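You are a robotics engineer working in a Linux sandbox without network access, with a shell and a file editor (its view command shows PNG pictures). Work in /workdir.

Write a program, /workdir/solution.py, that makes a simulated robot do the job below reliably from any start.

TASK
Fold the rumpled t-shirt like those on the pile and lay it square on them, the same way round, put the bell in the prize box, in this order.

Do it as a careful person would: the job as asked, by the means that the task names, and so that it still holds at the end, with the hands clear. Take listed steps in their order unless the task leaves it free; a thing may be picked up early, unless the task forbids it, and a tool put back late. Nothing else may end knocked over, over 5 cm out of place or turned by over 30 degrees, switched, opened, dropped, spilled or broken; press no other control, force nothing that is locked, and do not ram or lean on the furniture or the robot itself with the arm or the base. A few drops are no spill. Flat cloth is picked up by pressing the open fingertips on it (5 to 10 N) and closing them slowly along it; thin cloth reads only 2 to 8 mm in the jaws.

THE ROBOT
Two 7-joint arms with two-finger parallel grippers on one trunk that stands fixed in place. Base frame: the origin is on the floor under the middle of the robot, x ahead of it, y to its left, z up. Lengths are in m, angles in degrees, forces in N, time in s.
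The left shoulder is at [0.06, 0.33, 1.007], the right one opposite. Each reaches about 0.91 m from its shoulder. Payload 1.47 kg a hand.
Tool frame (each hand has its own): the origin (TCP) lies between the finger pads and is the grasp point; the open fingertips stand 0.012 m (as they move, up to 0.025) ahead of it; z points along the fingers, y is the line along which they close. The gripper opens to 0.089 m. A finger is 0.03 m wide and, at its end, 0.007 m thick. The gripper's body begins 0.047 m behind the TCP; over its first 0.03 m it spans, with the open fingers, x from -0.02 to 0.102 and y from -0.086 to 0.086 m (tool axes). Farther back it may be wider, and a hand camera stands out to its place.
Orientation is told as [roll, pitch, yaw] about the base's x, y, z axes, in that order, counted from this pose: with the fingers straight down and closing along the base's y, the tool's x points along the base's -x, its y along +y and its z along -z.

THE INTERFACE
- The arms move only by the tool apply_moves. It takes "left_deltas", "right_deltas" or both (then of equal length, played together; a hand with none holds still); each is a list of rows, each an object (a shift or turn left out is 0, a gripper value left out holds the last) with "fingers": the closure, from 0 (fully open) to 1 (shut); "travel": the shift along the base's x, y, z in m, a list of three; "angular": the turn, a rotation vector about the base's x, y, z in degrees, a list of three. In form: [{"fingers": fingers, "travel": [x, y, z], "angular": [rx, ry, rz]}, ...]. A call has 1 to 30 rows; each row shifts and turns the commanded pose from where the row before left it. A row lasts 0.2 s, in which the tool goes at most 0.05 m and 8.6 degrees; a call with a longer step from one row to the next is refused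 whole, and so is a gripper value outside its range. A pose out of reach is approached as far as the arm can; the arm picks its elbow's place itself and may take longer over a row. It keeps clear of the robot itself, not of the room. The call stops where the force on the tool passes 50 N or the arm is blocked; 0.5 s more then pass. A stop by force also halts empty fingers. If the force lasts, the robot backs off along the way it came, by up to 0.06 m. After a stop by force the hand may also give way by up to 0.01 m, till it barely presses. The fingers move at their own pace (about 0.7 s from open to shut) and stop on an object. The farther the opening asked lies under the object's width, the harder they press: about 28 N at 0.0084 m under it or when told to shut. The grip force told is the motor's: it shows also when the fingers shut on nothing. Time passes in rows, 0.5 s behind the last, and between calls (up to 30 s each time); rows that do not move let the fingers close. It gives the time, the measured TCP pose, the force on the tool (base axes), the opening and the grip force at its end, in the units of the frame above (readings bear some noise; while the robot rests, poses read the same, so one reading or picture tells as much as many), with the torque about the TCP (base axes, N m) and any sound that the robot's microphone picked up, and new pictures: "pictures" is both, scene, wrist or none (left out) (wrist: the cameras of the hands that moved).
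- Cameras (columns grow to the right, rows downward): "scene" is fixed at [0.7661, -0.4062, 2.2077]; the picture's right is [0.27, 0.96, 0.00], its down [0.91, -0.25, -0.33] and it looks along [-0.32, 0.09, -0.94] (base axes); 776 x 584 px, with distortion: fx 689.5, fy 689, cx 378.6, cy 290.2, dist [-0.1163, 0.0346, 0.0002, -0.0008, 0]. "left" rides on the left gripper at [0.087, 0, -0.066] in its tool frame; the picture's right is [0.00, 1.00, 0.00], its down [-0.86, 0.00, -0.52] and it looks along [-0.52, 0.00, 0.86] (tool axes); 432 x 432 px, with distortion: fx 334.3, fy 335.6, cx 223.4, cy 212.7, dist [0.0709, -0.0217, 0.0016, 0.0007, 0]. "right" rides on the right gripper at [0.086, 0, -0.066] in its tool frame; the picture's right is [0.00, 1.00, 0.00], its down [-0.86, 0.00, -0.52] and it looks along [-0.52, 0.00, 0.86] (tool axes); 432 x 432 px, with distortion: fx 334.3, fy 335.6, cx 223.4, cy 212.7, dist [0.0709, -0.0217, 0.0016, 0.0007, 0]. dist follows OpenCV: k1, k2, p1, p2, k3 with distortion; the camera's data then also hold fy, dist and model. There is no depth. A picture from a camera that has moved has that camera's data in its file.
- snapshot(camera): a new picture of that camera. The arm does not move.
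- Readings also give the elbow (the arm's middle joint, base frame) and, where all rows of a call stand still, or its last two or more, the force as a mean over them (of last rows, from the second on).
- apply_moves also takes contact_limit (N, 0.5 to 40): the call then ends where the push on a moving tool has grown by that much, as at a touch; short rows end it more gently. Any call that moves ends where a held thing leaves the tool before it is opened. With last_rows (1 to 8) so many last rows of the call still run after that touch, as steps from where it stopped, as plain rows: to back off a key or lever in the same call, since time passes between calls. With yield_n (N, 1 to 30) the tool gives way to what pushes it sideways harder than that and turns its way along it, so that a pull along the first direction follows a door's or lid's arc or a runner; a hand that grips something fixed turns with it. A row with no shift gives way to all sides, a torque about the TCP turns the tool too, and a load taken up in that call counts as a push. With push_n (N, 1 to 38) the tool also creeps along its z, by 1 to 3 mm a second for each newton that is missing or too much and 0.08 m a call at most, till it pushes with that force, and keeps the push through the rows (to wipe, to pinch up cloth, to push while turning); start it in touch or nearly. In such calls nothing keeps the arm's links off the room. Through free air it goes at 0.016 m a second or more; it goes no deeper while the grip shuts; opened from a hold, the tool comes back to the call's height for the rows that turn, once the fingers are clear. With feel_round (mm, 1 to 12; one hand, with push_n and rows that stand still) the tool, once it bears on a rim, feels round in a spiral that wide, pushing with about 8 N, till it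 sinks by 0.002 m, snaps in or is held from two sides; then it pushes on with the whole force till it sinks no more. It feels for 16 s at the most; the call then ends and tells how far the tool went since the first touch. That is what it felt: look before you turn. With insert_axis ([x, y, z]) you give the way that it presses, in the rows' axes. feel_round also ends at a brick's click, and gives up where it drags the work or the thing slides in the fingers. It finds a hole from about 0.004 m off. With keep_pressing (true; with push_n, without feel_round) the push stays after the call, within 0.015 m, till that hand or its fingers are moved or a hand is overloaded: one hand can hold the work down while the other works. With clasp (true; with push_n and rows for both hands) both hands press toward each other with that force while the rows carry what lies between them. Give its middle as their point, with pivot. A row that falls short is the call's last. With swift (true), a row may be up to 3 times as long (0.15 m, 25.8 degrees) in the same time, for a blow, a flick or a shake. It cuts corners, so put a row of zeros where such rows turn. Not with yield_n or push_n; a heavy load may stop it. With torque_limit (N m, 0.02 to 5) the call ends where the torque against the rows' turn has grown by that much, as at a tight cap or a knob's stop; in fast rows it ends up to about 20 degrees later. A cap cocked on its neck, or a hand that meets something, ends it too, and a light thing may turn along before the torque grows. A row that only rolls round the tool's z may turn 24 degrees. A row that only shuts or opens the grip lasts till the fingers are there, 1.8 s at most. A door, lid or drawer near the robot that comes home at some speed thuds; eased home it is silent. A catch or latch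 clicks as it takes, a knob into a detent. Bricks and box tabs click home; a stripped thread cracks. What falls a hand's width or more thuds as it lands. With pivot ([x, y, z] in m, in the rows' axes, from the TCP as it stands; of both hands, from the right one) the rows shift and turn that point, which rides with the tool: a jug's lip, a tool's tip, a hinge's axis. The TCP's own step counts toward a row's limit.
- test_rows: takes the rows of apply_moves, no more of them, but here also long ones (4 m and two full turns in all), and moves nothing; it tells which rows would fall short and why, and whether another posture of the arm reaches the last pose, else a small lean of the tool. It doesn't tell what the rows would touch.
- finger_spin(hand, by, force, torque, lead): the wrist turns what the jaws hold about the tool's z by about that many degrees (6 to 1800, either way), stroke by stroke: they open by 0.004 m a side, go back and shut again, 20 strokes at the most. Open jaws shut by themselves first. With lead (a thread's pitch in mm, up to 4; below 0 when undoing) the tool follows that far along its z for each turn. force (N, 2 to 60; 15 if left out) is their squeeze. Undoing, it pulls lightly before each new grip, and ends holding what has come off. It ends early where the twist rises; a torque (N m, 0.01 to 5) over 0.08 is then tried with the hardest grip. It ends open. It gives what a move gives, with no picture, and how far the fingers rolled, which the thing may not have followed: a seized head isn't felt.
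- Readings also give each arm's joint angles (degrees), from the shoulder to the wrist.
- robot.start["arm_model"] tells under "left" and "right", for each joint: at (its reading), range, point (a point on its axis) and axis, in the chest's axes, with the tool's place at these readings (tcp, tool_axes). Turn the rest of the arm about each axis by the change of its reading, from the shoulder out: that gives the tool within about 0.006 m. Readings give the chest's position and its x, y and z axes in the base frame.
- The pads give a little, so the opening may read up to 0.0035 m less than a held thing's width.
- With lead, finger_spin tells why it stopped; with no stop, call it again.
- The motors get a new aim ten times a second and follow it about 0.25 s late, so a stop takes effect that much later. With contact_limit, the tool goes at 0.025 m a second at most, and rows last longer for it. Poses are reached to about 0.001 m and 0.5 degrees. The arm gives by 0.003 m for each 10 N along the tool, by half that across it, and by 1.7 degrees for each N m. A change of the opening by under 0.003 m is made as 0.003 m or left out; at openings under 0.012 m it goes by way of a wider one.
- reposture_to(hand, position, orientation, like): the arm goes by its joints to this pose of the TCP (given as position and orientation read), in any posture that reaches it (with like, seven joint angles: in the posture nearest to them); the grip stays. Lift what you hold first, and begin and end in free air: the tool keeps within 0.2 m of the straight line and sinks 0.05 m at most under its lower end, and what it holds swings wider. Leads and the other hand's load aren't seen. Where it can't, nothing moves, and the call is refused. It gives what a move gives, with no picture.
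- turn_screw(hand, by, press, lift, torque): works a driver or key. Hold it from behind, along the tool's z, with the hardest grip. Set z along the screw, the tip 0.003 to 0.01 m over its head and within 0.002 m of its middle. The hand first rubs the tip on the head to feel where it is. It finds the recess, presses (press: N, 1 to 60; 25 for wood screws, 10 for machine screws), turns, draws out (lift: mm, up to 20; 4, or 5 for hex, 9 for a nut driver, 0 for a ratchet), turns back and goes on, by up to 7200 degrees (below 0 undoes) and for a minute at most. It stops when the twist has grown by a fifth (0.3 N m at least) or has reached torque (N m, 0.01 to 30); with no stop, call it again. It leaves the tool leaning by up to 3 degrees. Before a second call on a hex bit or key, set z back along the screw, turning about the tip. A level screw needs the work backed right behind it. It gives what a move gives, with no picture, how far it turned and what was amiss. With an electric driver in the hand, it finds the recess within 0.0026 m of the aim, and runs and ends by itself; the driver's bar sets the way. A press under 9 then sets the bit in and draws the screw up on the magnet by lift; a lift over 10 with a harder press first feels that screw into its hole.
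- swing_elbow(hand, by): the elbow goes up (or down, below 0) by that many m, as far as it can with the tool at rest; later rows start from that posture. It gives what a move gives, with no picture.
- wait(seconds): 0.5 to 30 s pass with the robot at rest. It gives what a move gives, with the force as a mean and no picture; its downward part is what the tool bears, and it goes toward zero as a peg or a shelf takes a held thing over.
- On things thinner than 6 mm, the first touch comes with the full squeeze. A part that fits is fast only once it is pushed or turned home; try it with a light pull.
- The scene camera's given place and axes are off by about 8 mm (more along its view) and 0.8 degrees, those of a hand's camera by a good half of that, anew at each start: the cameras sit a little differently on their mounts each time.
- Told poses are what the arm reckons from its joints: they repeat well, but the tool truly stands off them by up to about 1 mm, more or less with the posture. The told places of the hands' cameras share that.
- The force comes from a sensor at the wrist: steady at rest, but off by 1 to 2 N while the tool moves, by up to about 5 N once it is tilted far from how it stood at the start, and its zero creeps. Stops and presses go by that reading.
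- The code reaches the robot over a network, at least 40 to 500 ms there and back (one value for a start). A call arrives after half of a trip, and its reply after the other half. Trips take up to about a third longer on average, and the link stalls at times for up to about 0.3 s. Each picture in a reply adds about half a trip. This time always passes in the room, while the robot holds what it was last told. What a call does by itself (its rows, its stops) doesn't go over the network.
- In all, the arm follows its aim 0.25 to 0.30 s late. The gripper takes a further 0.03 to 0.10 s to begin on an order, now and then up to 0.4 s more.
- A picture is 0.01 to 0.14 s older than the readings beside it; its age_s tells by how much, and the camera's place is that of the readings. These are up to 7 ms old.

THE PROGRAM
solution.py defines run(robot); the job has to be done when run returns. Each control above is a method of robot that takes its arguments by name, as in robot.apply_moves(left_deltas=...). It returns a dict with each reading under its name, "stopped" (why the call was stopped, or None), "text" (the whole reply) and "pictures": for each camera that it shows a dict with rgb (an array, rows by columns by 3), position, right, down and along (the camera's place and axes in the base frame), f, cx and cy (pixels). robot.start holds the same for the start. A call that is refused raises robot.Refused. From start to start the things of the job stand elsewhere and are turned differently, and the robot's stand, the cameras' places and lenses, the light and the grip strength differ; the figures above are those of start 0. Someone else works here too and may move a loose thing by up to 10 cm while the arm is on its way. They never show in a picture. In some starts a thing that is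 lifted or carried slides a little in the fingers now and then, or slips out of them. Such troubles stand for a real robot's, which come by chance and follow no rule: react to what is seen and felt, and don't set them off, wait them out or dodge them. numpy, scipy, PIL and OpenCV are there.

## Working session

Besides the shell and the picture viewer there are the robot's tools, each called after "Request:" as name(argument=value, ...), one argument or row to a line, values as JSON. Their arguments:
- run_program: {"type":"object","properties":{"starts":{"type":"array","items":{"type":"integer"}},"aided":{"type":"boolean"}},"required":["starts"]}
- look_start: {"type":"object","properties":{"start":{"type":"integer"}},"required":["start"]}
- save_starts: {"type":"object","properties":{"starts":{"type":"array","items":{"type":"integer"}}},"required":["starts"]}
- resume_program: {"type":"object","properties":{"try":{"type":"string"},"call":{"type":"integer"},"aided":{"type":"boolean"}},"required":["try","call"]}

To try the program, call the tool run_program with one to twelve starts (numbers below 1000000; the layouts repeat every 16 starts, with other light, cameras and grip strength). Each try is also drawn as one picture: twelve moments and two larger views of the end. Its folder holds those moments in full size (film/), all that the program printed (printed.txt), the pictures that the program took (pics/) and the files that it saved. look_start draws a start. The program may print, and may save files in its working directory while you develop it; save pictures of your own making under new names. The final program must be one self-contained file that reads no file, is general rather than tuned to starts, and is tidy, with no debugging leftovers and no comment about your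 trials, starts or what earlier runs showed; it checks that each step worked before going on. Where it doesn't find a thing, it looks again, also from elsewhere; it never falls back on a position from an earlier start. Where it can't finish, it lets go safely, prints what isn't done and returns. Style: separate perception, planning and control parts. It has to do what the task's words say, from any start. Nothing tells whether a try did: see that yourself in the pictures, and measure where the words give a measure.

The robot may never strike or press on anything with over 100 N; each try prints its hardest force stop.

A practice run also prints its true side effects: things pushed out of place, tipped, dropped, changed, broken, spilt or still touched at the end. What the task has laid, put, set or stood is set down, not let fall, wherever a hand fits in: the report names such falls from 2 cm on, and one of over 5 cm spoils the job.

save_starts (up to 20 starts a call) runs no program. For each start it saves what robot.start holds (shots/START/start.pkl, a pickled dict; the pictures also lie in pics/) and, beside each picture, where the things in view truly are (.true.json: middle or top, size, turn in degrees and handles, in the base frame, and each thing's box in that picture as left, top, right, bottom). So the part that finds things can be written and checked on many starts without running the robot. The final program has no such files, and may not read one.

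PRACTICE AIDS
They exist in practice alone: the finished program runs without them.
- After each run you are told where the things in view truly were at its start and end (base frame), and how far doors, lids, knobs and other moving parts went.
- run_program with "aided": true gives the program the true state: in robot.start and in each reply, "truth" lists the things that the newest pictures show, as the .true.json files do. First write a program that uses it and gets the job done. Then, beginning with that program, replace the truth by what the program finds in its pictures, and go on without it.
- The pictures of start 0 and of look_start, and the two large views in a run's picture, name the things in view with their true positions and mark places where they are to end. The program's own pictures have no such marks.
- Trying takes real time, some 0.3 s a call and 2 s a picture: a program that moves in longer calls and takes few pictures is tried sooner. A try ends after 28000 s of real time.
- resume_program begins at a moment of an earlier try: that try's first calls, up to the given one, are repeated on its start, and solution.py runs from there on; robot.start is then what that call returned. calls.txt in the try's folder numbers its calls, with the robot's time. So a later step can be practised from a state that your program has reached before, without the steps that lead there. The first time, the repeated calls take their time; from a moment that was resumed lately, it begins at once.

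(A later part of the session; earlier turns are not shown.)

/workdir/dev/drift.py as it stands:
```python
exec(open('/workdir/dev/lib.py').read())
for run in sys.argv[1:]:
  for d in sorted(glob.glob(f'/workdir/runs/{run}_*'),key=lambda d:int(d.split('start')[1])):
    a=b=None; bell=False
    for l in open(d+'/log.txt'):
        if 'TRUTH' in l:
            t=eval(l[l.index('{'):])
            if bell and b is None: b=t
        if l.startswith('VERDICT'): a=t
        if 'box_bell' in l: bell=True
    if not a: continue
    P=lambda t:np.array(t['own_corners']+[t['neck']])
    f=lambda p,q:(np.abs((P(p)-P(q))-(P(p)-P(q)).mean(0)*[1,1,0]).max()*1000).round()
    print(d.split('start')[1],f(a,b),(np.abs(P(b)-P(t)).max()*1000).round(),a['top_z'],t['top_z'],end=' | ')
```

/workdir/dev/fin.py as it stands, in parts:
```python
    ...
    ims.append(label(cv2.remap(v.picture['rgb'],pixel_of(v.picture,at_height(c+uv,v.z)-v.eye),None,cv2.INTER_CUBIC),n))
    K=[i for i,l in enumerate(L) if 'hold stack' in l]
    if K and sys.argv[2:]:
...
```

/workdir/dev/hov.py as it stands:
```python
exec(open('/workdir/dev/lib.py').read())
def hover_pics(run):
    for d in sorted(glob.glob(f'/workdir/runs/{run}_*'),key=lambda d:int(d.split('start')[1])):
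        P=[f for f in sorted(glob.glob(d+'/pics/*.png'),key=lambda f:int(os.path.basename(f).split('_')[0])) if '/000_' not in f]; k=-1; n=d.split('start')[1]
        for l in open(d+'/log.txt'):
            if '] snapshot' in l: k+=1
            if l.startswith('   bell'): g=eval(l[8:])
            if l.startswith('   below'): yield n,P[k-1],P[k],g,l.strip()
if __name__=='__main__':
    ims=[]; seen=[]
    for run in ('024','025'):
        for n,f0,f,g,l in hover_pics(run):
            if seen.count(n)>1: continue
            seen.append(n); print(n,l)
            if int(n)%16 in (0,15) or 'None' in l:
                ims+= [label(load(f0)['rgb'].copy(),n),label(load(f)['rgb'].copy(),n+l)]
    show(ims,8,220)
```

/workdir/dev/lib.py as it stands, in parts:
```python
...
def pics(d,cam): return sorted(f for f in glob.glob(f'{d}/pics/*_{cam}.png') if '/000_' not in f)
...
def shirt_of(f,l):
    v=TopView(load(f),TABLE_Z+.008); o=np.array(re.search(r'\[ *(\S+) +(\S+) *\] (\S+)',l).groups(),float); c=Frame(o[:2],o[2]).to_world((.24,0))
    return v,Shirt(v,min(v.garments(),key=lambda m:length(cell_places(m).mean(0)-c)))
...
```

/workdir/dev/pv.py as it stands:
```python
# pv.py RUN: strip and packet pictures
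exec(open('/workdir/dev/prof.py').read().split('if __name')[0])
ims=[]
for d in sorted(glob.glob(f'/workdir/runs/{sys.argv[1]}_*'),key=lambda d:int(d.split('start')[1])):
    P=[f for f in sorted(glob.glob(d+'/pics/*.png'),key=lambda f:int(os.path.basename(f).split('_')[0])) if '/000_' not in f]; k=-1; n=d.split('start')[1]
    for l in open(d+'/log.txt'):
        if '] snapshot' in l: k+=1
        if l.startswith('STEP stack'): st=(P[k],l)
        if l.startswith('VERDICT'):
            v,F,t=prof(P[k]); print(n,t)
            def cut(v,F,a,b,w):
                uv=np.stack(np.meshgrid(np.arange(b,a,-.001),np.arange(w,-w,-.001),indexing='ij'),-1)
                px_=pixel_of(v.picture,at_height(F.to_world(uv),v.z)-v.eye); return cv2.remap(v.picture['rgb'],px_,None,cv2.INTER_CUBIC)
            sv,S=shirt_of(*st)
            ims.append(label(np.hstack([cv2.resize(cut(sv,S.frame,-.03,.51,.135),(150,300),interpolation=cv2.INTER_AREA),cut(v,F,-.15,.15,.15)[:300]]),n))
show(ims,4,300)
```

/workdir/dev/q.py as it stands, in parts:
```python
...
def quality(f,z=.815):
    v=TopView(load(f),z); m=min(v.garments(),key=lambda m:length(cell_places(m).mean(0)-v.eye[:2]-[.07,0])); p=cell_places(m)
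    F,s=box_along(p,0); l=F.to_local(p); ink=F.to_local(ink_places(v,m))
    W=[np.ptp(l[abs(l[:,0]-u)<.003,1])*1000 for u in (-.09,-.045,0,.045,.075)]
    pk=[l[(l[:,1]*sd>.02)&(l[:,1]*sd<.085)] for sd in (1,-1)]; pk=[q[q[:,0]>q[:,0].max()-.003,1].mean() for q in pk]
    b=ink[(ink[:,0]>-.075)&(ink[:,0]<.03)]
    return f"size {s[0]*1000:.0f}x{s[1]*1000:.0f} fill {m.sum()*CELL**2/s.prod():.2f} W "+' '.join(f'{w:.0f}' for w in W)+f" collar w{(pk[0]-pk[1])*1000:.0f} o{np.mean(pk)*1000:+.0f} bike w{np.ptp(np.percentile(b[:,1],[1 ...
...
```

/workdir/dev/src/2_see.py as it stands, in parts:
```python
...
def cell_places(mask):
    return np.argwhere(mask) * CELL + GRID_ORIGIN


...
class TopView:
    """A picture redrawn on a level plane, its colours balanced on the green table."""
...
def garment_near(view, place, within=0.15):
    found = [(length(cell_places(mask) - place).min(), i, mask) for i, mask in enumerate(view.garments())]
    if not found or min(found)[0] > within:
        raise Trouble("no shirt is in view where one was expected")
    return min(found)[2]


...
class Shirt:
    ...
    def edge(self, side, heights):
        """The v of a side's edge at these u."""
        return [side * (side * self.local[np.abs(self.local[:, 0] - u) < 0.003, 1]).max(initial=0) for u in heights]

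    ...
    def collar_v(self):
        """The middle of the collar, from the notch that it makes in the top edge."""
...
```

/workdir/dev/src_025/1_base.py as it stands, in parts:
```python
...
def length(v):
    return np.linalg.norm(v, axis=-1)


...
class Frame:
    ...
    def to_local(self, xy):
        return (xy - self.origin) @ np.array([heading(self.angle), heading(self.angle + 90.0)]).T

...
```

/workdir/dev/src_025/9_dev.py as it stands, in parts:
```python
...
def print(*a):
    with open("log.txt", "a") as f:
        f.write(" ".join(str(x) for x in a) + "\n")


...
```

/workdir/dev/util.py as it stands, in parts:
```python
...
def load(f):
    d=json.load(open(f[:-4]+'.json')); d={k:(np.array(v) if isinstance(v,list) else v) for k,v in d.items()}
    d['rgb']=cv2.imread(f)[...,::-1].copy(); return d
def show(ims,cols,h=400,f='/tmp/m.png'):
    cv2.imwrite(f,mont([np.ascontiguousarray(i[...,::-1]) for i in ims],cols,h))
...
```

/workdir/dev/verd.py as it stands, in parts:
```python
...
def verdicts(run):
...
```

Request:
run_program(
  starts=[80,81,82,83,84,85,86,88,89,92,93,95],
)

```text
start 80: the program ran to its end; ended at 424 s after 159 calls; force stops 0; side effects: none; picture: runs/026_start80/film.png
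truly, at the start (base frame, m): yellow t-shirt middle [0.58, 0.052, 0.775], its own corners (two of the hem, then the upper outer ends) [[0.515, 0.043, 0.741], [0.576, 0.077, 0.741], [0.682, 0.017, 0.741], [0.594, 0.009, 0.741]], the middle of its top edge [0.59, 0.027, 0.816], 17% lying open; bell middle [0.301, -0.514, 0.754], turned 14.0 degrees; club box top [0.304, -0.769, 0.761], turned -92.0 degrees; prize board middle [0.306, -0.706, 0.748], turned -92.0 degrees; folded yellow t-shirt middle [0.549, -0.731, 0.788], turned -86.0 degrees; prize box middle [0.304, -0.769, 0.774], turned -92.0 degrees; folded yellow t-shirt middle [0.56, -0.724, 0.767], turned -89.0 degrees; red reflector middle [0.313, -0.814, 0.772], turned -6.0 degrees; t-shirt board middle [0.554, -0.728, 0.748], turned -88.0 degrees
truly, at the end (base frame, m): yellow t-shirt middle [0.545, -0.725, 0.811], its own corners (two of the hem, then the upper outer ends) [[0.667, -0.66, 0.811], [0.661, -0.766, 0.808], [0.585, -0.724, 0.812], [0.563, -0.698, 0.826]], the middle of its top edge [0.666, -0.726, 0.806], 28% lying open; bell middle [0.305, -0.748, 0.775], turned 45.0 degrees; club box top [0.304, -0.769, 0.761], turned -92.0 degrees; prize box middle [0.304, -0.769, 0.774], turned -92.0 degrees; red reflector middle [0.313, -0.814, 0.772], turned -6.0 degrees; prize board middle [0.306, -0.706, 0.748], turned -92.0 degrees

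start 81: the program ran to its end; ended at 560 s after 231 calls; force stops 0; side effects: none; picture: runs/026_start81/film.png
truly, at the start (base frame, m): yellow t-shirt middle [0.767, 0.396, 0.775], its own corners (two of the hem, then the upper outer ends) [[0.72, 0.351, 0.741], [0.75, 0.414, 0.741], [0.87, 0.428, 0.741], [0.804, 0.37, 0.741]], the middle of its top edge [0.79, 0.382, 0.816], 17% lying open; bell middle [0.39, -0.211, 0.773], turned 10.0 degrees; club box top [0.374, -0.394, 0.761], turned -88.0 degrees; prize board middle [0.371, -0.331, 0.748], turned -88.0 degrees; prize box middle [0.374, -0.394, 0.774], turned -88.0 degrees
truly, at the end (base frame, m): yellow t-shirt middle [0.592, -0.353, 0.811], its own corners (two of the hem, then the upper outer ends) [[0.717, -0.28, 0.82], [0.715, -0.422, 0.81], [0.643, -0.352, 0.804], [0.64, -0.338, 0.806]], the middle of its top edge [0.71, -0.356, 0.801], 29% lying open; bell middle [0.378, -0.385, 0.777], turned -87.0 degrees; club box top [0.374, -0.394, 0.761], turned -88.0 degrees; red reflector middle [0.386, -0.439, 0.772], turned -2.0 degrees

start 82: the program ran to its end; ended at 395 s after 160 calls; force stops 0; side effects: none; picture: runs/026_start82/film.png
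truly, at the start (base frame, m): yellow t-shirt middle [0.654, 0.046, 0.775], its own corners (two of the hem, then the upper outer ends) [[0.594, 0.019, 0.741], [0.644, 0.068, 0.741], [0.762, 0.04, 0.741], [0.68, 0.008, 0.741]], the middle of its top edge [0.671, 0.024, 0.816], 17% lying open; bell middle [0.298, -0.479, 0.759], turned 146.0 degrees; club box top [0.368, -0.7, 0.761], turned -87.0 degrees; prize box middle [0.368, -0.7, 0.774], turned -87.0 degrees; red reflector middle [0.38, -0.744, 0.772], turned -1.0 degrees; prize board middle [0.365, -0.637, 0.748], turned -87.0 degrees
truly, at the end (base frame, m): yellow t-shirt middle [0.602, -0.651, 0.811], its own corners (two of the hem, then the upper outer ends) [[0.732, -0.571, 0.811], [0.725, -0.722, 0.811], [0.654, -0.631, 0.806], [0.619, -0.632, 0.827]], the middle of its top edge [0.716, -0.653, 0.806], 28% lying open; bell middle [0.371, -0.679, 0.777], turned 123.0 degrees; club box top [0.368, -0.7, 0.761], turned -87.0 degrees; prize box middle [0.368, -0.7, 0.774], turned -87.0 degrees; red reflector middle [0.38, -0.744, 0.772], turned -1.0 degrees; prize board middle [0.365, -0.637, 0.748], turned -87.0 degrees

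start 83: the program ran to its end; ended at 425 s after 158 calls; force stops 0; side effects: none; picture: runs/026_start83/film.png
truly, at the start (base frame, m): yellow t-shirt middle [0.567, 0.306, 0.775], its own corners (two of the hem, then the upper outer ends) [[0.521, 0.259, 0.741], [0.549, 0.323, 0.741], [0.669, 0.341, 0.741], [0.604, 0.281, 0.741]], the middle of its top edge [0.59, 0.292, 0.816], 17% lying open; bell middle [0.231, -0.294, 0.756], turned 121.0 degrees; club box top [0.323, -0.421, 0.761], turned -89.0 degrees; prize board middle [0.322, -0.358, 0.748], turned -89.0 degrees; folded yellow t-shirt middle [0.542, -0.405, 0.788], turned -86.0 degrees; folded yellow t-shirt middle [0.554, -0.398, 0.767], turned -89.0 degrees; prize box middle [0.323, -0.421, 0.774], turned -89.0 degrees; t-shirt board middle [0.548, -0.402, 0.748], turned -87.0 degrees
truly, at the end (base frame, m): yellow t-shirt middle [0.534, -0.404, 0.81], its own corners (two of the hem, then the upper outer ends) [[0.653, -0.352, 0.805], [0.662, -0.464, 0.809], [0.569, -0.431, 0.803], [0.589, -0.39, 0.804]], the middle of its top edge [0.651, -0.396, 0.805], 27% lying open; bell middle [0.328, -0.405, 0.777], turned 43.0 degrees; club box top [0.323, -0.421, 0.761], turned -89.0 degrees; red reflector middle [0.334, -0.466, 0.772], turned -3.0 degrees; prize box middle [0.323, -0.421, 0.774], turned -89.0 degrees
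truly, parts that move: light switch rocker turns from -7 (shut) to 7 (open) degrees: 7 at the start, 7 to 7 on the way, 7 at the end

start 84: the program ran to its end; ended at 333 s after 129 calls; force stops 0; side effects: none; picture: runs/026_start84/film.png
truly, at the start (base frame, m): yellow t-shirt middle [0.6, 0.616, 0.775], its own corners (two of the hem, then the upper outer ends) [[0.546, 0.579, 0.741], [0.586, 0.636, 0.741], [0.707, 0.629, 0.741], [0.632, 0.583, 0.741]], the middle of its top edge [0.62, 0.598, 0.816], 17% lying open; bell middle [0.282, 0.034, 0.773], turned -123.0 degrees; club box top [0.316, -0.122, 0.761], turned -93.0 degrees; prize board middle [0.319, -0.059, 0.748], turned -93.0 degrees; prize box middle [0.316, -0.122, 0.774], turned -93.0 degrees; folded yellow t-shirt middle [0.548, -0.114, 0.788], turned -83.0 degrees; red reflector middle [0.323, -0.167, 0.772], turned -7.0 degrees; folded yellow t-shirt middle [0.56, -0.104, 0.767], turned -85.0 degrees; t-shirt board middle [0.554, -0.111, 0.748], turned -84.0 degrees
truly, at the end (base frame, m): yellow t-shirt middle [0.544, -0.115, 0.812], its own corners (two of the hem, then the upper outer ends) [[0.665, -0.062, 0.808], [0.672, -0.188, 0.808], [0.569, -0.118, 0.824], [0.578, -0.12, 0.804]], the middle of its top edge [0.658, -0.094, 0.801], 27% lying open; bell middle [0.318, -0.102, 0.777], turned -94.0 degrees; club box top [0.316, -0.122, 0.761], turned -93.0 degrees
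truly, parts that move: light switch rocker turns from -7 (shut) to 7 (open) degrees: 7 at the start, 7 to 7 on the way, 7 at the end

start 85: the program ran to its end; ended at 367 s after 157 calls; force stops 0; side effects: none; picture: runs/026_start85/film.png
truly, at the start (base frame, m): yellow t-shirt middle [0.674, 0.185, 0.775], its own corners (two of the hem, then the upper outer ends) [[0.615, 0.156, 0.741], [0.663, 0.207, 0.741], [0.781, 0.183, 0.741], [0.701, 0.149, 0.741]], the middle of its top edge [0.691, 0.164, 0.816], 17% lying open; bell middle [0.275, -0.418, 0.773], turned -135.0 degrees; club box top [0.317, -0.58, 0.761], turned -86.0 degrees; red reflector middle [0.33, -0.624, 0.772], turned 0.0 degrees; prize box middle [0.317, -0.58, 0.774], turned -86.0 degrees; prize board middle [0.312, -0.517, 0.748], turned -86.0 degrees
truly, at the end (base frame, m): yellow t-shirt middle [0.538, -0.49, 0.81], its own corners (two of the hem, then the upper outer ends) [[0.657, -0.433, 0.809], [0.666, -0.563, 0.808], [0.587, -0.466, 0.807], [0.594, -0.513, 0.814]], the middle of its top edge [0.657, -0.479, 0.808], 29% lying open; bell middle [0.314, -0.558, 0.777], turned 143.0 degrees; club box top [0.317, -0.58, 0.761], turned -86.0 degrees; red reflector middle [0.33, -0.624, 0.772], turned 0.0 degrees; prize box middle [0.317, -0.58, 0.774], turned -86.0 degrees; prize board middle [0.312, -0.517, 0.748], turned -86.0 degrees

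start 86: the program ran to its end; ended at 392 s after 158 calls; force stops 0; side effects: bell was let fall 4 cm into its place; picture: runs/026_start86/film.png
truly, at the start (base frame, m): yellow t-shirt middle [0.673, 0.083, 0.775], its own corners (two of the hem, then the upper outer ends) [[0.613, 0.057, 0.741], [0.663, 0.106, 0.741], [0.781, 0.077, 0.741], [0.699, 0.046, 0.741]], the middle of its top edge [0.69, 0.062, 0.816], 17% lying open; bell middle [0.298, -0.492, 0.773], turned -127.0 degrees; club box top [0.33, -0.621, 0.761], turned -91.0 degrees; red reflector middle [0.339, -0.666, 0.772], turned -5.0 degrees; prize box middle [0.33, -0.621, 0.774], turned -91.0 degrees; prize board middle [0.331, -0.558, 0.748], turned -91.0 degrees
truly, at the end (base frame, m): yellow t-shirt middle [0.543, -0.638, 0.812], its own corners (two of the hem, then the upper outer ends) [[0.678, -0.588, 0.809], [0.653, -0.66, 0.807], [0.558, -0.68, 0.828], [0.572, -0.634, 0.804]], the middle of its top edge [0.659, -0.642, 0.809], 27% lying open; bell middle [0.325, -0.583, 0.777], turned -115.0 degrees; club box top [0.33, -0.621, 0.761], turned -91.0 degrees; red reflector middle [0.339, -0.666, 0.772], turned -5.0 degrees; prize box middle [0.33, -0.621, 0.774], turned -91.0 degrees; prize board middle [0.331, -0.558, 0.748], turned -91.0 degrees

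start 88: the program ran to its end; ended at 388 s after 161 calls; force stops 0; side effects: none; picture: runs/026_start88/film.png
truly, at the start (base frame, m): yellow t-shirt middle [0.674, 0.108, 0.775], its own corners (two of the hem, then the upper outer ends) [[0.623, 0.067, 0.741], [0.659, 0.127, 0.741], [0.78, 0.129, 0.741], [0.709, 0.078, 0.741]], the middle of its top edge [0.696, 0.091, 0.816], 17% lying open; bell middle [0.317, -0.41, 0.773], turned -111.0 degrees; club box top [0.364, -0.582, 0.761], turned -88.0 degrees; prize board middle [0.362, -0.519, 0.748], turned -88.0 degrees; folded yellow t-shirt middle [0.595, -0.553, 0.788], turned -89.0 degrees; folded yellow t-shirt middle [0.604, -0.548, 0.767], turned -91.0 degrees; prize box middle [0.364, -0.582, 0.774], turned -88.0 degrees; t-shirt board middle [0.6, -0.55, 0.748], turned -90.0 degrees; red reflector middle [0.375, -0.627, 0.772], turned -2.0 degrees
truly, at the end (base frame, m): yellow t-shirt middle [0.593, -0.548, 0.812], its own corners (two of the hem, then the upper outer ends) [[0.717, -0.49, 0.811], [0.715, -0.612, 0.807], [0.632, -0.548, 0.803], [0.62, -0.538, 0.827]], the middle of its top edge [0.713, -0.556, 0.81], 27% lying open; bell middle [0.36, -0.563, 0.777], turned 167.0 degrees; club box top [0.364, -0.583, 0.761], turned -88.0 degrees; red reflector middle [0.375, -0.627, 0.772], turned -2.0 degrees; prize box middle [0.364, -0.583, 0.774], turned -88.0 degrees; prize board middle [0.362, -0.52, 0.748], turned -88.0 degrees
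truly, parts that move: light switch rocker turns from -7 (shut) to 7 (open) degrees: 7 at the start, 7 to 7 on the way, 7 at the end

start 89: the program ran to its end; ended at 360 s after 144 calls; force stops 0; side effects: none; picture: runs/026_start89/film.png
truly, at the start (base frame, m): yellow t-shirt middle [0.672, 0.491, 0.775], its own corners (two of the hem, then the upper outer ends) [[0.612, 0.467, 0.741], [0.663, 0.514, 0.741], [0.78, 0.48, 0.741], [0.696, 0.453, 0.741]], the middle of its top edge [0.688, 0.469, 0.816], 17% lying open; bell middle [0.273, -0.196, 0.773], turned 142.0 degrees; club box top [0.321, -0.364, 0.761], turned -90.0 degrees; folded yellow t-shirt middle [0.55, -0.317, 0.788], turned -84.0 degrees; folded yellow t-shirt middle [0.562, -0.308, 0.767], turned -87.0 degrees; t-shirt board middle [0.555, -0.314, 0.748], turned -85.0 degrees; prize board middle [0.32, -0.301, 0.748], turned -90.0 degrees; prize box middle [0.321, -0.364, 0.774], turned -90.0 degrees; red reflector middle [0.331, -0.409, 0.772], turned -4.0 degrees
truly, at the end (base frame, m): yellow t-shirt middle [0.544, -0.319, 0.812], its own corners (two of the hem, then the upper outer ends) [[0.671, -0.237, 0.815], [0.67, -0.354, 0.808], [0.575, -0.301, 0.804], [0.567, -0.339, 0.811]], the middle of its top edge [0.659, -0.302, 0.804], 27% lying open; bell middle [0.326, -0.345, 0.777], turned 78.0 degrees; club box top [0.321, -0.364, 0.761], turned -90.0 degrees; red reflector middle [0.331, -0.409, 0.772], turned -4.0 degrees; blue plug middle [0.505, -0.671, 0.746], turned 0.0 degrees

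start 92: the program ran to its end; ended at 306 s after 128 calls; force stops 0; side effects: none; picture: runs/026_start92/film.png
truly, at the start (base frame, m): yellow t-shirt middle [0.642, 0.441, 0.775], its own corners (two of the hem, then the upper outer ends) [[0.577, 0.432, 0.741], [0.638, 0.465, 0.741], [0.744, 0.406, 0.741], [0.656, 0.398, 0.741]], the middle of its top edge [0.652, 0.416, 0.816], 17% lying open; bell middle [0.404, -0.119, 0.773], turned -33.0 degrees; club box top [0.36, -0.301, 0.761], turned -95.0 degrees; prize board middle [0.366, -0.238, 0.748], turned -95.0 degrees; prize box middle [0.36, -0.301, 0.774], turned -95.0 degrees; folded yellow t-shirt middle [0.596, -0.251, 0.788], turned -89.0 degrees; red reflector middle [0.367, -0.347, 0.772], turned -9.0 degrees; folded yellow t-shirt middle [0.604, -0.247, 0.767], turned -92.0 degrees; t-shirt board middle [0.601, -0.248, 0.748], turned -90.0 degrees
truly, at the end (base frame, m): yellow t-shirt middle [0.591, -0.252, 0.811], its own corners (two of the hem, then the upper outer ends) [[0.719, -0.194, 0.813], [0.719, -0.343, 0.801], [0.622, -0.216, 0.809], [0.633, -0.254, 0.808]], the middle of its top edge [0.707, -0.266, 0.81], 28% lying open; bell middle [0.367, -0.278, 0.777], turned 38.0 degrees; club box top [0.361, -0.301, 0.761], turned -95.0 degrees

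start 93: the program ran to its end; ended at 415 s after 157 calls; force stops 0; side effects: none; picture: runs/026_start93/film.png
truly, at the start (base frame, m): yellow t-shirt middle [0.661, 0.381, 0.775], its own corners (two of the hem, then the upper outer ends) [[0.599, 0.362, 0.741], [0.654, 0.405, 0.741], [0.767, 0.362, 0.741], [0.682, 0.341, 0.741]], the middle of its top edge [0.675, 0.357, 0.816], 17% lying open; bell middle [0.332, -0.312, 0.764], turned -58.0 degrees; club box top [0.425, -0.456, 0.761], turned -87.0 degrees; prize board middle [0.421, -0.394, 0.748], turned -87.0 degrees
truly, at the end (base frame, m): yellow t-shirt middle [0.633, -0.407, 0.812], its own corners (two of the hem, then the upper outer ends) [[0.75, -0.379, 0.808], [0.761, -0.451, 0.81], [0.666, -0.377, 0.806], [0.658, -0.425, 0.812]], the middle of its top edge [0.752, -0.402, 0.805], 26% lying open; bell middle [0.423, -0.455, 0.777], turned -137.0 degrees; club box top [0.425, -0.456, 0.761], turned -87.0 degrees; red reflector middle [0.437, -0.501, 0.772], turned -1.0 degrees

start 95: the program ran to its end; ended at 350 s after 143 calls; force stops 0; side effects: none; picture: runs/026_start95/film.png
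truly, at the start (base frame, m): yellow t-shirt middle [0.676, 0.444, 0.775], its own corners (two of the hem, then the upper outer ends) [[0.618, 0.414, 0.741], [0.665, 0.466, 0.741], [0.784, 0.446, 0.741], [0.704, 0.409, 0.741]], the middle of its top edge [0.694, 0.424, 0.816], 17% lying open; bell middle [0.389, -0.053, 0.754], turned 176.0 degrees; club box top [0.366, -0.305, 0.761], turned -94.0 degrees; prize board middle [0.37, -0.242, 0.748], turned -94.0 degrees; prize box middle [0.366, -0.305, 0.774], turned -94.0 degrees; folded yellow t-shirt middle [0.598, -0.248, 0.788], turned -88.0 degrees; red reflector middle [0.373, -0.35, 0.772], turned -8.0 degrees; folded yellow t-shirt middle [0.607, -0.243, 0.767], turned -91.0 degrees; t-shirt board middle [0.604, -0.246, 0.748], turned -89.0 degrees
truly, at the end (base frame, m): yellow t-shirt middle [0.594, -0.249, 0.812], its own corners (two of the hem, then the upper outer ends) [[0.705, -0.189, 0.807], [0.713, -0.306, 0.806], [0.623, -0.246, 0.815], [0.632, -0.224, 0.803]], the middle of its top edge [0.717, -0.264, 0.8], 29% lying open; bell middle [0.367, -0.283, 0.775], turned -157.0 degrees; club box top [0.366, -0.305, 0.761], turned -94.0 degrees
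```

```bash
cd /workdir/dev; python3 rv.py 026 100 | cut -c1-400; python3 q.py 026; grep -A30 "^   bell" ../runs/026_start86/log.txt | cut -c1-220 | tail -22; python3 pv.py 026 >/dev/null
```

```text
80 (L0) boe:.31 bte:.68 bts:.71 bth:.75 fs:.92 ss:.94 s:.94 <beyond [[4, 8], [11, 5]] out 6 ink 1427 [12.  1.]> <END real 1999> sim 423
81 (L1) boe:.30 bte:.73 boe:.72 bte:.66 boe:.71 bte:.64 bts:.76 bth:.75 fs:.93 ss:.95 s:.95 <beyond [[4, 18], [2, 2]] out 2 ink 1255 [2. 1.]> <a move was stopped (stopped in row 7 (right hand): the held thing left the tool; the comma> <END real 2470> sim 560
82 (L2) boe:.31 bte:.72 bts:.73 bth:.73 fs:.92 ss:.94 s:.94 <beyond [[1, 18], [9, 6]] out 6 ink 1092 [6. 8.]> <END real 1834> sim 395
83 (L3) boe:.32 bte:.71 bts:.78 bth:.74 <Withdrawing the right arm by its joints: the right hand fell short of its aim.> fs:.92 ss:.93 s:.95 <beyond [[3, 6], [2, -1]] out 6 ink 1195 [0. 1.]> <END real 1940> sim 424
84 (L4) boe:.31 bte:.67 bth:.74 <The left arm keeps its posture: a move was refused (it found no way there; nothing moved).> fs:.92 ss:.92 s:.94 <beyond [[12, 4], [5, -1]] out 6 ink 1365 [1. 8.]> <END real 1593> sim 332
85 (L5) boe:.31 bte:.71 bts:.78 bth:.74 fs:.93 ss:.95 s:.93 <beyond [[6, 19], [10, 6]] out 4 ink 1348 [2. 0.]> <END real 1703> sim 367
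86 (L6) boe:.31 bte:.69 bts:.77 bth:.75 fs:.93 ss:.94 s:.94 <beyond [[3, 1], [5, -3]] out 4 ink 1395 [3. 0.]> <a move was stopped (stopped in row 6 (right hand): the held thing left the tool; the comma> <END real 1814> sim 391
88 (L8) boe:.32 bte:.72 bts:.77 bth:.73 fs:.92 ss:.94 s:.95 <beyond [[4, 5], [10, 4]] out 5 ink 1316 [9. 4.]> <END real 1806> sim 388
89 (L9) boe:.32 bte:.76 bts:.77 bth:.74 <Withdrawing the right arm by its joints: the right hand fell short of its aim.> fs:.93 ss:.93 s:.95 <beyond [[5, 0], [8, -2]] out 2 ink 1437 [9. 3.]> <END real 1820> sim 359
92 (L12) boe:.31 bte:.67 bth:.71 fs:.93 ss:.94 s:.94 <beyond [[8, 7], [7, 0]] out 2 ink 1275 [6. 4.]> <END real 1520> sim 305
93 (L13) boe:.31 bte:.73 bts:.77 bth:.74 fs:.93 ss:.93 s:.94 <beyond [[6, -5], [5, -6]] out 6 ink 1421 [3. 1.]> <END real 1941> sim 415
95 (L15) boe:.32 bte:.73 bts:.77 bth:.74 fs:.93 ss:.93 s:.94 <beyond [[10, 9], [14, 3]] out 6 ink 1587 [12.  5.]> <END real 1840> sim 350
 80 th 10 size 251x227 fill 0.87 W 201 203 209 219 227 collar w111 o-4 bike w122 o+4 top None
 81 th-79 size 238x226 fill 0.90 W 192 202 214 222 224 collar w114 o+9 bike w114 o+6 top None
 82 th 13 size 246x234 fill 0.85 W 194 200 214 228 234 collar w137 o+16 bike w118 o-0 top None
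 83 th -1 size 239x214 fill 0.89 W 186 194 200 210 212 collar w98 o-4 bike w108 o-1 top None
 84 th-69 size 254x215 fill 0.88 W 188 191 201 209 215 collar w94 o+11 bike w114 o+5 top None
 85 th  0 size 251x240 fill 0.85 W 192 200 216 230 240 collar w110 o+6 bike w123 o+2 top None
 86 th 20 size 247x210 fill 0.90 W 196 194 200 206 210 collar w114 o-4 bike w120 o+3 top None
 88 th-37 size 244x214 fill 0.90 W 186 192 202 212 214 collar w108 o-10 bike w118 o-4 top None
 89 th -1 size 242x205 fill 0.90 W 189 189 193 199 204 collar w114 o+9 bike w120 o-2 top None
 92 th-68 size 243x213 fill 0.89 W 188 190 199 206 212 collar w115 o-11 bike w114 o-10 top None
 93 th-82 size 248x202 fill 0.92 W 188 192 196 201 197 collar w108 o-3 bike w118 o-1 top None
 95 th-70 size 262x224 fill 0.88 W 186 202 214 224 224 collar w111 o-17 bike w124 o-4 top None
   bell [0.302, -0.486, 0.761, -72.874, 0.0, 0.0]
  [141] approach_bell>look_down>travel>move t=367 rt=3 | r [0.302,-0.486,0.911] [-73,0,0] w=88.7 F=[-0.3,-0.2,0.3] q=[-59,-39,24,154,16,64,26] 
  [142] snapshot right
   bell [0.304, -0.488, 0.761, -77.991, 0.0, 0.0]
  [143] approach_bell>hover>travel>move t=369 rt=2 | r [0.303,-0.488,0.91] [-78,0,0] w=88.7 F=[-0.4,-0.2,0.3] q=[-60,-38,25,153,17,64,30] 
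  [144] box_bell>approach_bell>hover>move t=370 rt=2 | r [0.304,-0.488,0.807] [-78,0,0] w=88.7 F=[-0.2,0.0,0.5] q=[-60,-24,30,162,18,40,31] 
  [145] snapshot right
  [146] keep_at>box_bell>pick_up>set_opening t=372 rt=2 | r [0.304,-0.488,0.807] [-78,0,0] w=76.2 F=[-0.2,0.0,0.5] q=[-60,-24,30,163,18,40,31] 
  [147] keep_at>box_bell>pick_up>feel t=375 rt=3 | r [0.304,-0.488,0.761] [-78,0,0] w=76.2 F=[-0.1,-0.2,0.1] q=[-62,-13,33,165,16,27,34] 
  [148] keep_at>box_bell>pick_up t=377 rt=4 | r [0.304,-0.488,0.761] [-78,0,0] w=43.2 F=[-0.4,-0.1,0.6] q=[-62,-13,33,165,16,27,34] 
  [149] box_bell>set_down>carry>move t=378 rt=2 | r [0.304,-0.488,0.809] [-78,0,0] w=43.2 F=[-0.3,-0.5,-0.4] q=[-61,-25,31,162,19,41,31] 
  [150] box_bell>set_down>carry>move t=380 rt=3 | r [0.333,-0.606,0.809] [-91,0,0] w=20.1 F=[-0.1,-0.9,0.5] q=[-74,-3,29,144,2,38,45] stopped in row 6 (right hand): the held thing left the tool; the commanded pose is now
Trying again: a move was stopped (stopped in row 6 (right hand): the held thing left the tool; the commanded pose is now the measured one).
  [151] keep_at>let_go>set_opening t=381 rt=1 | l [0.229,0.692,1.077] [65,0,0] w=60.5 F=[-0.3,0.4,-0.8] q=[-60,-15,-4,110,-1,85,1] | r [0.333,-0.606,0.809] [-91,0,0] w=59.8 F=[-0.5,-0.3,0.2] q=[-74,-3,29,145,2,38,45] 
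  [152] park>withdraw>travel>move t=383 rt=2 | r [0.229,-0.693,1.077] [-65,0,0] w=59.8 F=[-0.3,-0.1,0.4] q=[-77,-15,10,110,3,85,-2] 
  [153] snapshot scene
  [154] box_bell>look_down>travel>move t=386 rt=3 | r [0.366,-0.677,0.993] [-48,0,0] w=88.7 F=[-0.2,-0.1,0.1] q=[-67,-3,18,112,1,71,-1] 
  [155] snapshot right
  [156] let_go>set_opening t=389 rt=3 | l [0.229,0.693,1.077] [65,0,0] w=60.5 F=[-0.1,0.0,-0.7] q=[-60,-15,-4,110,-1,85,1] | r [0.367,-0.676,0.991] [-48,0,0] w=59.8 F=[-0.1,-0.2,0.1] q=[-67,-3,18,112,1,71,-1] 
  [157] park>withdraw>travel>move t=391 rt=2 | r [0.23,-0.692,1.077] [-65,0,0] w=59.8 F=[-0.1,-0.3,0.1] q=[-78,-15,11,110,3,84,-2] 
  [158] snapshot scene
END real 1814
```

View /tmp/m.png

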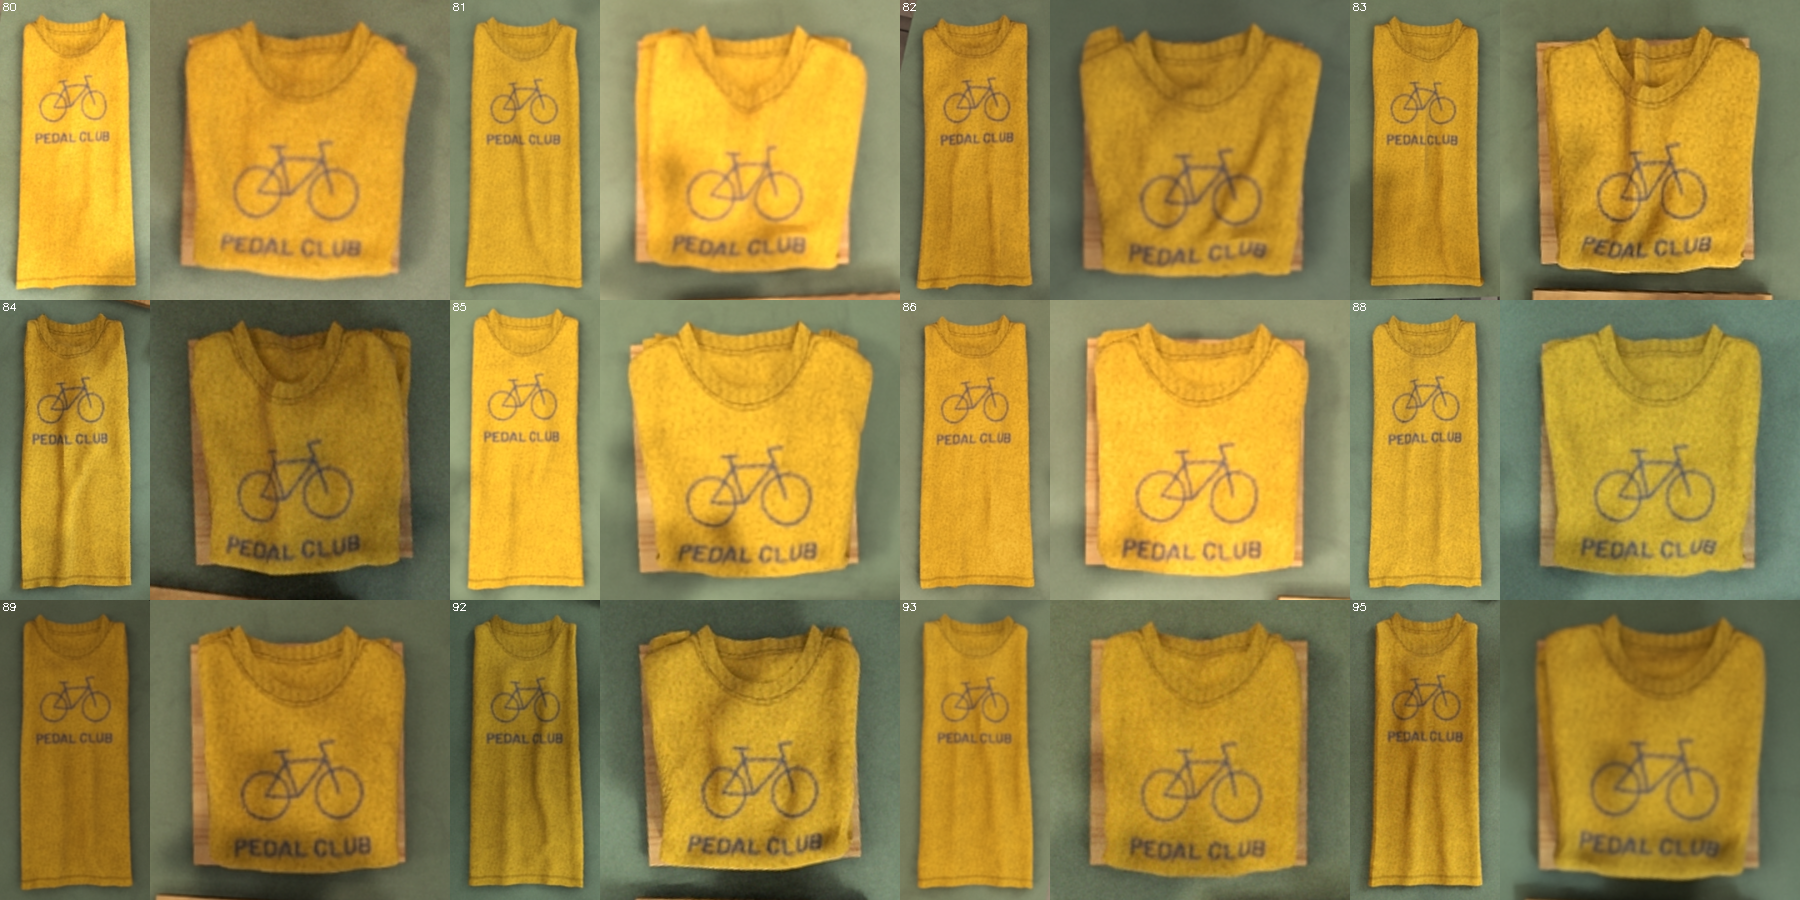

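```bash
cd /workdir/dev; cat > flare.py <<'E'
__name__='x'
exec(open('/workdir/dev/verd.py').read())
rows=[]
for run in sys.argv[1:]:
    for n,first,flat,st,f,(F0,size) in verdicts(run):
        L=open(os.path.dirname(f)+'/../log.txt').read().split('\n'); i=L.index(st[1].rstrip('\n'))
        sec=[l for l in L[:i] if l.startswith('STEP second')][-1]; fs=1 if '(1,)' in sec else -1
        j=next(k for k in range(i,len(L)) if 'hold stack' in L[k]); M=[l for l in L[j:j+16] if l.startswith('  [')]
        def st_(l): return [(np.array(eval(a)),eval(b),float(w),np.array(eval(F))) for a,b,w,F in re.findall(r'\| . (\S+) (\S+) w=(\S+) F=(\S+)',l)]
        pin,up,top,end=[st_(l) for l in M[2:6]]
        v,S=shirt_of(*st); cv=S.collar_v(); mid=[abs(S.edge(s,[.235])[0]) for s in (1,-1)]; sh=[abs(np.mean(S.edge(s,[.41,.42,.43]))-cv) for s in (1,-1)]
        v=TopView(load(f),.815); m=garment_near(v,F0.origin); p=cell_places(m); l=F0.to_local(p); c0=np.mean([g(l[abs(l[:,0]+.08)<.004,1]) for g in (min,max)]); l[:,1]-=c0
        pk=[l[(l[:,1]*sd>.02)&(l[:,1]*sd<.08)] for sd in (1,-1)]; pk=[q[q[:,0]>q[:,0].max()-.003,1].mean() for q in pk]
        e=[g(l[abs(l[:,0]-.07)<.004,1]) for g in (max,min)]
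        r=[int(n),fs,*[x[2]*10 for x in up],*[x[1][1] for x in pin],*[x[1][1] for x in top],*[x[1][2] for x in top],length(top[0][0]-top[1][0])*1000,sum(mid)*1000,*np.multiply(sh,1000),(e[0]-pk[0])*1000,(pk[1]-e[1])*1000,(pk[0]-pk[1])*1000,(e[0]-e[1])*1000]
        rows.append(r)
rows=np.array(rows); rows=rows[rows[:,-1].argsort()]
print('  n  fs  wl  wr  lp  rp  lt  rt rol ror spn mid shl shr  el  er col   W')
for r in rows: print(' '.join(f'{x:3.0f}' for x in r))
print(np.corrcoef(rows.T)[-1].round(2))
E
python3 flare.py 024 025 026
```

```text
  n  fs  wl  wr  lp  rp  lt  rt rol ror spn mid shl shr  el  er col   W
 93  -1  73  64 -22  22 -30  27 -58 -52  93 188  96  87  47  44 108 198
 57  -1  65  65  22 -22  27 -27  52  52  90 188  84  98  48  37 114 199
 59  -1  44  55  23 -22  27 -27  52  52  92 186  88  90  63  49  89 200
 89  -1  68  72  23 -22  28 -27  52  52  91 190  86  97  35  54 114 203
 55   1  65  67 -22  23 -28  27 -56 -52  91 188  90  90  49  55 105 208
 86  -1  68  75  22 -22  30 -27  55  52  91 189  86  94  51  45 114 210
 74  -1  67  65 -22  23 -29  28 -57 -52  98 193  85  93  29  69 112 210
 92   1  67  65 -22  22 -27  27 -52 -52  91 191  95  85  49  40 123 212
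 78  -1  48  52 -22  23 -28  25 -60 -52  97 194  99  91  58  51 103 212
 52  -1  65  73 -22  22 -27  28 -52 -52  90 192  89  95  54  47 111 213
 83  -1  72  69  22 -22  29 -27  54  52  90 182  94  91  62  53  98 213
 65   1  61  53 -22  22 -25  23 -56 -52  94 185  90  80  72  49  93 214
 88   1  67  64 -22  23 -28  27 -53 -52  93 187  91  92  63  44 108 214
 84  -1  68  72 -22  22 -28  27 -52 -52  91 192  88  92  51  70  94 215
 68   1  64  64 -22  23 -23  23 -52 -52  94 190  93  79  79  43  94 216
 70  -1  49  61  22 -22  30 -27  57  52 100 186  94  85  58  53 104 216
 48   1  64  67  22 -22  30 -27  56  52  91 188  90  96  58  57 101 216
 63  -1  59  59 -22  22 -27  27 -52 -52  92 190  91  93  58  45 113 216
 73  -1  64  68  22 -22  25 -26  52  52  97 194  93  88  62  41 113 217
 50   1  65  65  22 -22  29 -27  54  52  90 185  88  96  54  57 107 218
 54  -1  61  47  23 -22  30 -27  55  52  91 190  99  86  59  54 105 218
 61  -1  68  68 -22  23 -29  28 -55 -52  91 189  95  90  51  49 119 219
 79  -1  40  67 -22  22 -27  27 -52 -52  99 198  92  94  65  62  93 220
 62   1  63  50 -22  23 -28  27 -54 -52  91 192 100  85  68  50 102 220
 75  -1  60  65  22 -22  25 -26  52  52  99 190 103  86  79  41 101 221
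 71   1  47  45 -22  22 -27  27 -54 -52 101 192 100  81  79  43 100 222
 58   1  64  64 -22  22 -29  27 -56 -52  90 190  95  87  67  42 113 222
 95  -1  68  72 -22  23 -27  27 -52 -52  91 186  90  90  73  40 111 224
 65   1  63  48 -22  22 -26  25 -54 -52  99 194  96  90  58  62 104 224
 81   1  49  65 -21  23 -27  27 -52 -52  92 192  87  93  45  65 114 224
 71   1  67  67 -22  22 -26  26 -54 -52 100 191 100  84  69  49 108 226
 80   1  67  61  22 -22  29 -27  54  52  92 193  87  96  60  55 111 226
 75  -1  60  65  22 -22  23 -23  52  52  93 194  86  95  64  62 102 228
 49   1  65  53 -22  23 -27  27 -53 -52  92 190  89 101  51  61 118 230
 77   1  72  65 -22  23 -25  23 -56 -52  93 191  90  89  65  56 110 231
 68  -1  60  48 -22  22 -27  28 -52 -52 101 199  95  95  63  64 105 232
 74   1  67  65 -22  23 -26  23 -60 -52  93 188  89  93  55  65 112 232
 64   1  65  67  22 -22  26 -23  55  52  95 187  81 105  58  66 108 232
 78  -1  52  68 -22  22 -27  23 -61 -52  92 190  91  89  65  53 115 233
 82   1  68  68  22 -22  28 -27  53  52  92 184  88  95  53  64 117 234
 79  -1  61  67 -22  22 -25  25 -52 -52  99 195  89  96  72  56 106 234
 73  -1  68  64  22 -22  27 -27  52  52  99 196  95  98  65  63 107 235
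 77   1  65  65 -22  22 -28  27 -55 -52  99 194  89  98  62  61 113 236
 85  -1  61  61  22 -22  30 -27  56  52  91 188  92  94  60  69 110 239
[ 0.06  0.25  0.   -0.09 -0.08  0.07 -0.06  0.07 -0.07 -0.07  0.31  0.27  0.03  0.26  0.38  0.51  0.2   1.  ]
```

```bash
cd /workdir/dev; cat head.py; cat fin.py; python3 - <<'E'
__name__='x'
exec(open('/workdir/dev/q.py').read())
import json
ims=[]
for n in (85,83,93):
    d=f'/workdir/runs/026_start{n}'; P=pics(d,'right'); print(quality(P[1],.79)); ims.append(load(P[1])['rgb'][40:300,90:350])
print(json.dumps([t for t in json.load(open(glob.glob('/workdir/shots/0/pics/*scene.true.json')[0])) if 'shirt' in t['name']]))
show(ims,3,400)
E
ls ../runs/026_start85 ../runs/026_start85/film
```

```text
# head.py RUNDIR CALL > exp/h.py : state of the Job at that call, for resume experiments
exec(open('/workdir/dev/lib.py').read())
d='/workdir/runs/'+sys.argv[1]; call=int(sys.argv[2]); pile=None; place=None
for l in open(d+'/log.txt'):
    m=re.match(r'  \[(\d+)\]',l)
    if m and int(m[1])>call: break
    if l.startswith('   pile'): pile=l[8:].strip().replace('array','np.array'); first=globals().get('first') or pile
    if 'TRUTH' in l: place=np.mean(eval(l[l.index('{'):])['corners'],0)[:2]; heap=globals().get('heap',place)
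W=[f for f in sorted(glob.glob(d+'/pics/*t.png')) if '/000_' not in f]
E={}
for fs,p in ((W[:2],eval(first).frame.origin),(W[3:5],heap)):
    E[fs[0].split('_')[-1][:-4]]=camera_error([TopView(load(f),TABLE_Z+.008) for f in fs],p).round(4).tolist()
print(f'''
def resumed(robot):
    job = Job(robot); job.pile = {pile}
    job.camera_errors = {{h: np.array(e) for h, e in {E}.items()}}; job.shirt_place = np.array({place.round(3).tolist()})
    job.view("scene", TABLE_Z + 0.02)
    return job
''')
# fin.py RUN: final scene crops of the pile + stack step readings
exec(open('/workdir/dev/lib.py').read())
ims=[]
for d in sorted(glob.glob(f'/workdir/runs/{sys.argv[1]}_*'),key=lambda d:int(d.split('start')[1])):
    n=d.split('start')[1]; L=open(d+'/log.txt').read().split('\n')
    a=re.search(r'\[ *(\S+) *, *(\S+) *\]\), angle=(\S+?)\)',[l for l in L if l.startswith('   pile')][-1]); c=np.array([float(a[1]),float(a[2])])
    v=TopView(load(pics(d,'scene')[-1]),.815,False); c=cell_places(garment_near(v,c)).mean(0)
    uv=np.stack(np.meshgrid(np.arange(.15,-.15,-.001),np.arange(.15,-.15,-.001),indexing='ij'),-1)
    ims.append(label(cv2.remap(v.picture['rgb'],pixel_of(v.picture,at_height(c+uv,v.z)-v.eye),None,cv2.INTER_CUBIC),n))
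    K=[i for i,l in enumerate(L) if 'hold stack' in l]
    if K and sys.argv[2:]:
        out=n
        for l in L[K[-1]+1:K[-1]+12]:
            m=re.findall(r'\| \w (\[\S+\]) (\[\S+\]) w=(\S+) F=(\[\S+\])',l)
            if len(m)==2 and 'travel' not in l and 'pinch>move' not in l and 'set_opening' not in l:
                (p,o,w,F),(q,o2,w2,F2)=[[eval(x) for x in k] for k in m]
                if w<20: out+=f' | {length(np.subtract(p,q))*1000:.0f} {o}{o2} w{w:.0f},{w2:.0f}'.replace(', ',',')
        print(out)
show(ims,6,300)
size 236x212 fill 0.90 W 195 206 210 211 210 collar w101 o+4 bike w125 o+8
size 234x208 fill 0.89 W 188 197 205 204 205 collar w97 o+5 bike w122 o+5
size 237x210 fill 0.89 W 193 201 207 209 207 collar w97 o+4 bike w124 o+6
../runs/026_start85:
calls.txt
film
film.png
log.txt
pics
printed.txt
solution.py

../runs/026_start85/film:
00_0s.png
01_14s.png
02_33s.png
03_66s.png
04_89s.png
05_108s.png
06_145s.png
07_173s.png
08_219s.png
09_274s.png
10_326s.png
11_367s.pngTraceback (most recent call last):
  File "<stdin>", line 7, in <module>
TypeError: string indices must be integers, not 'str'
```

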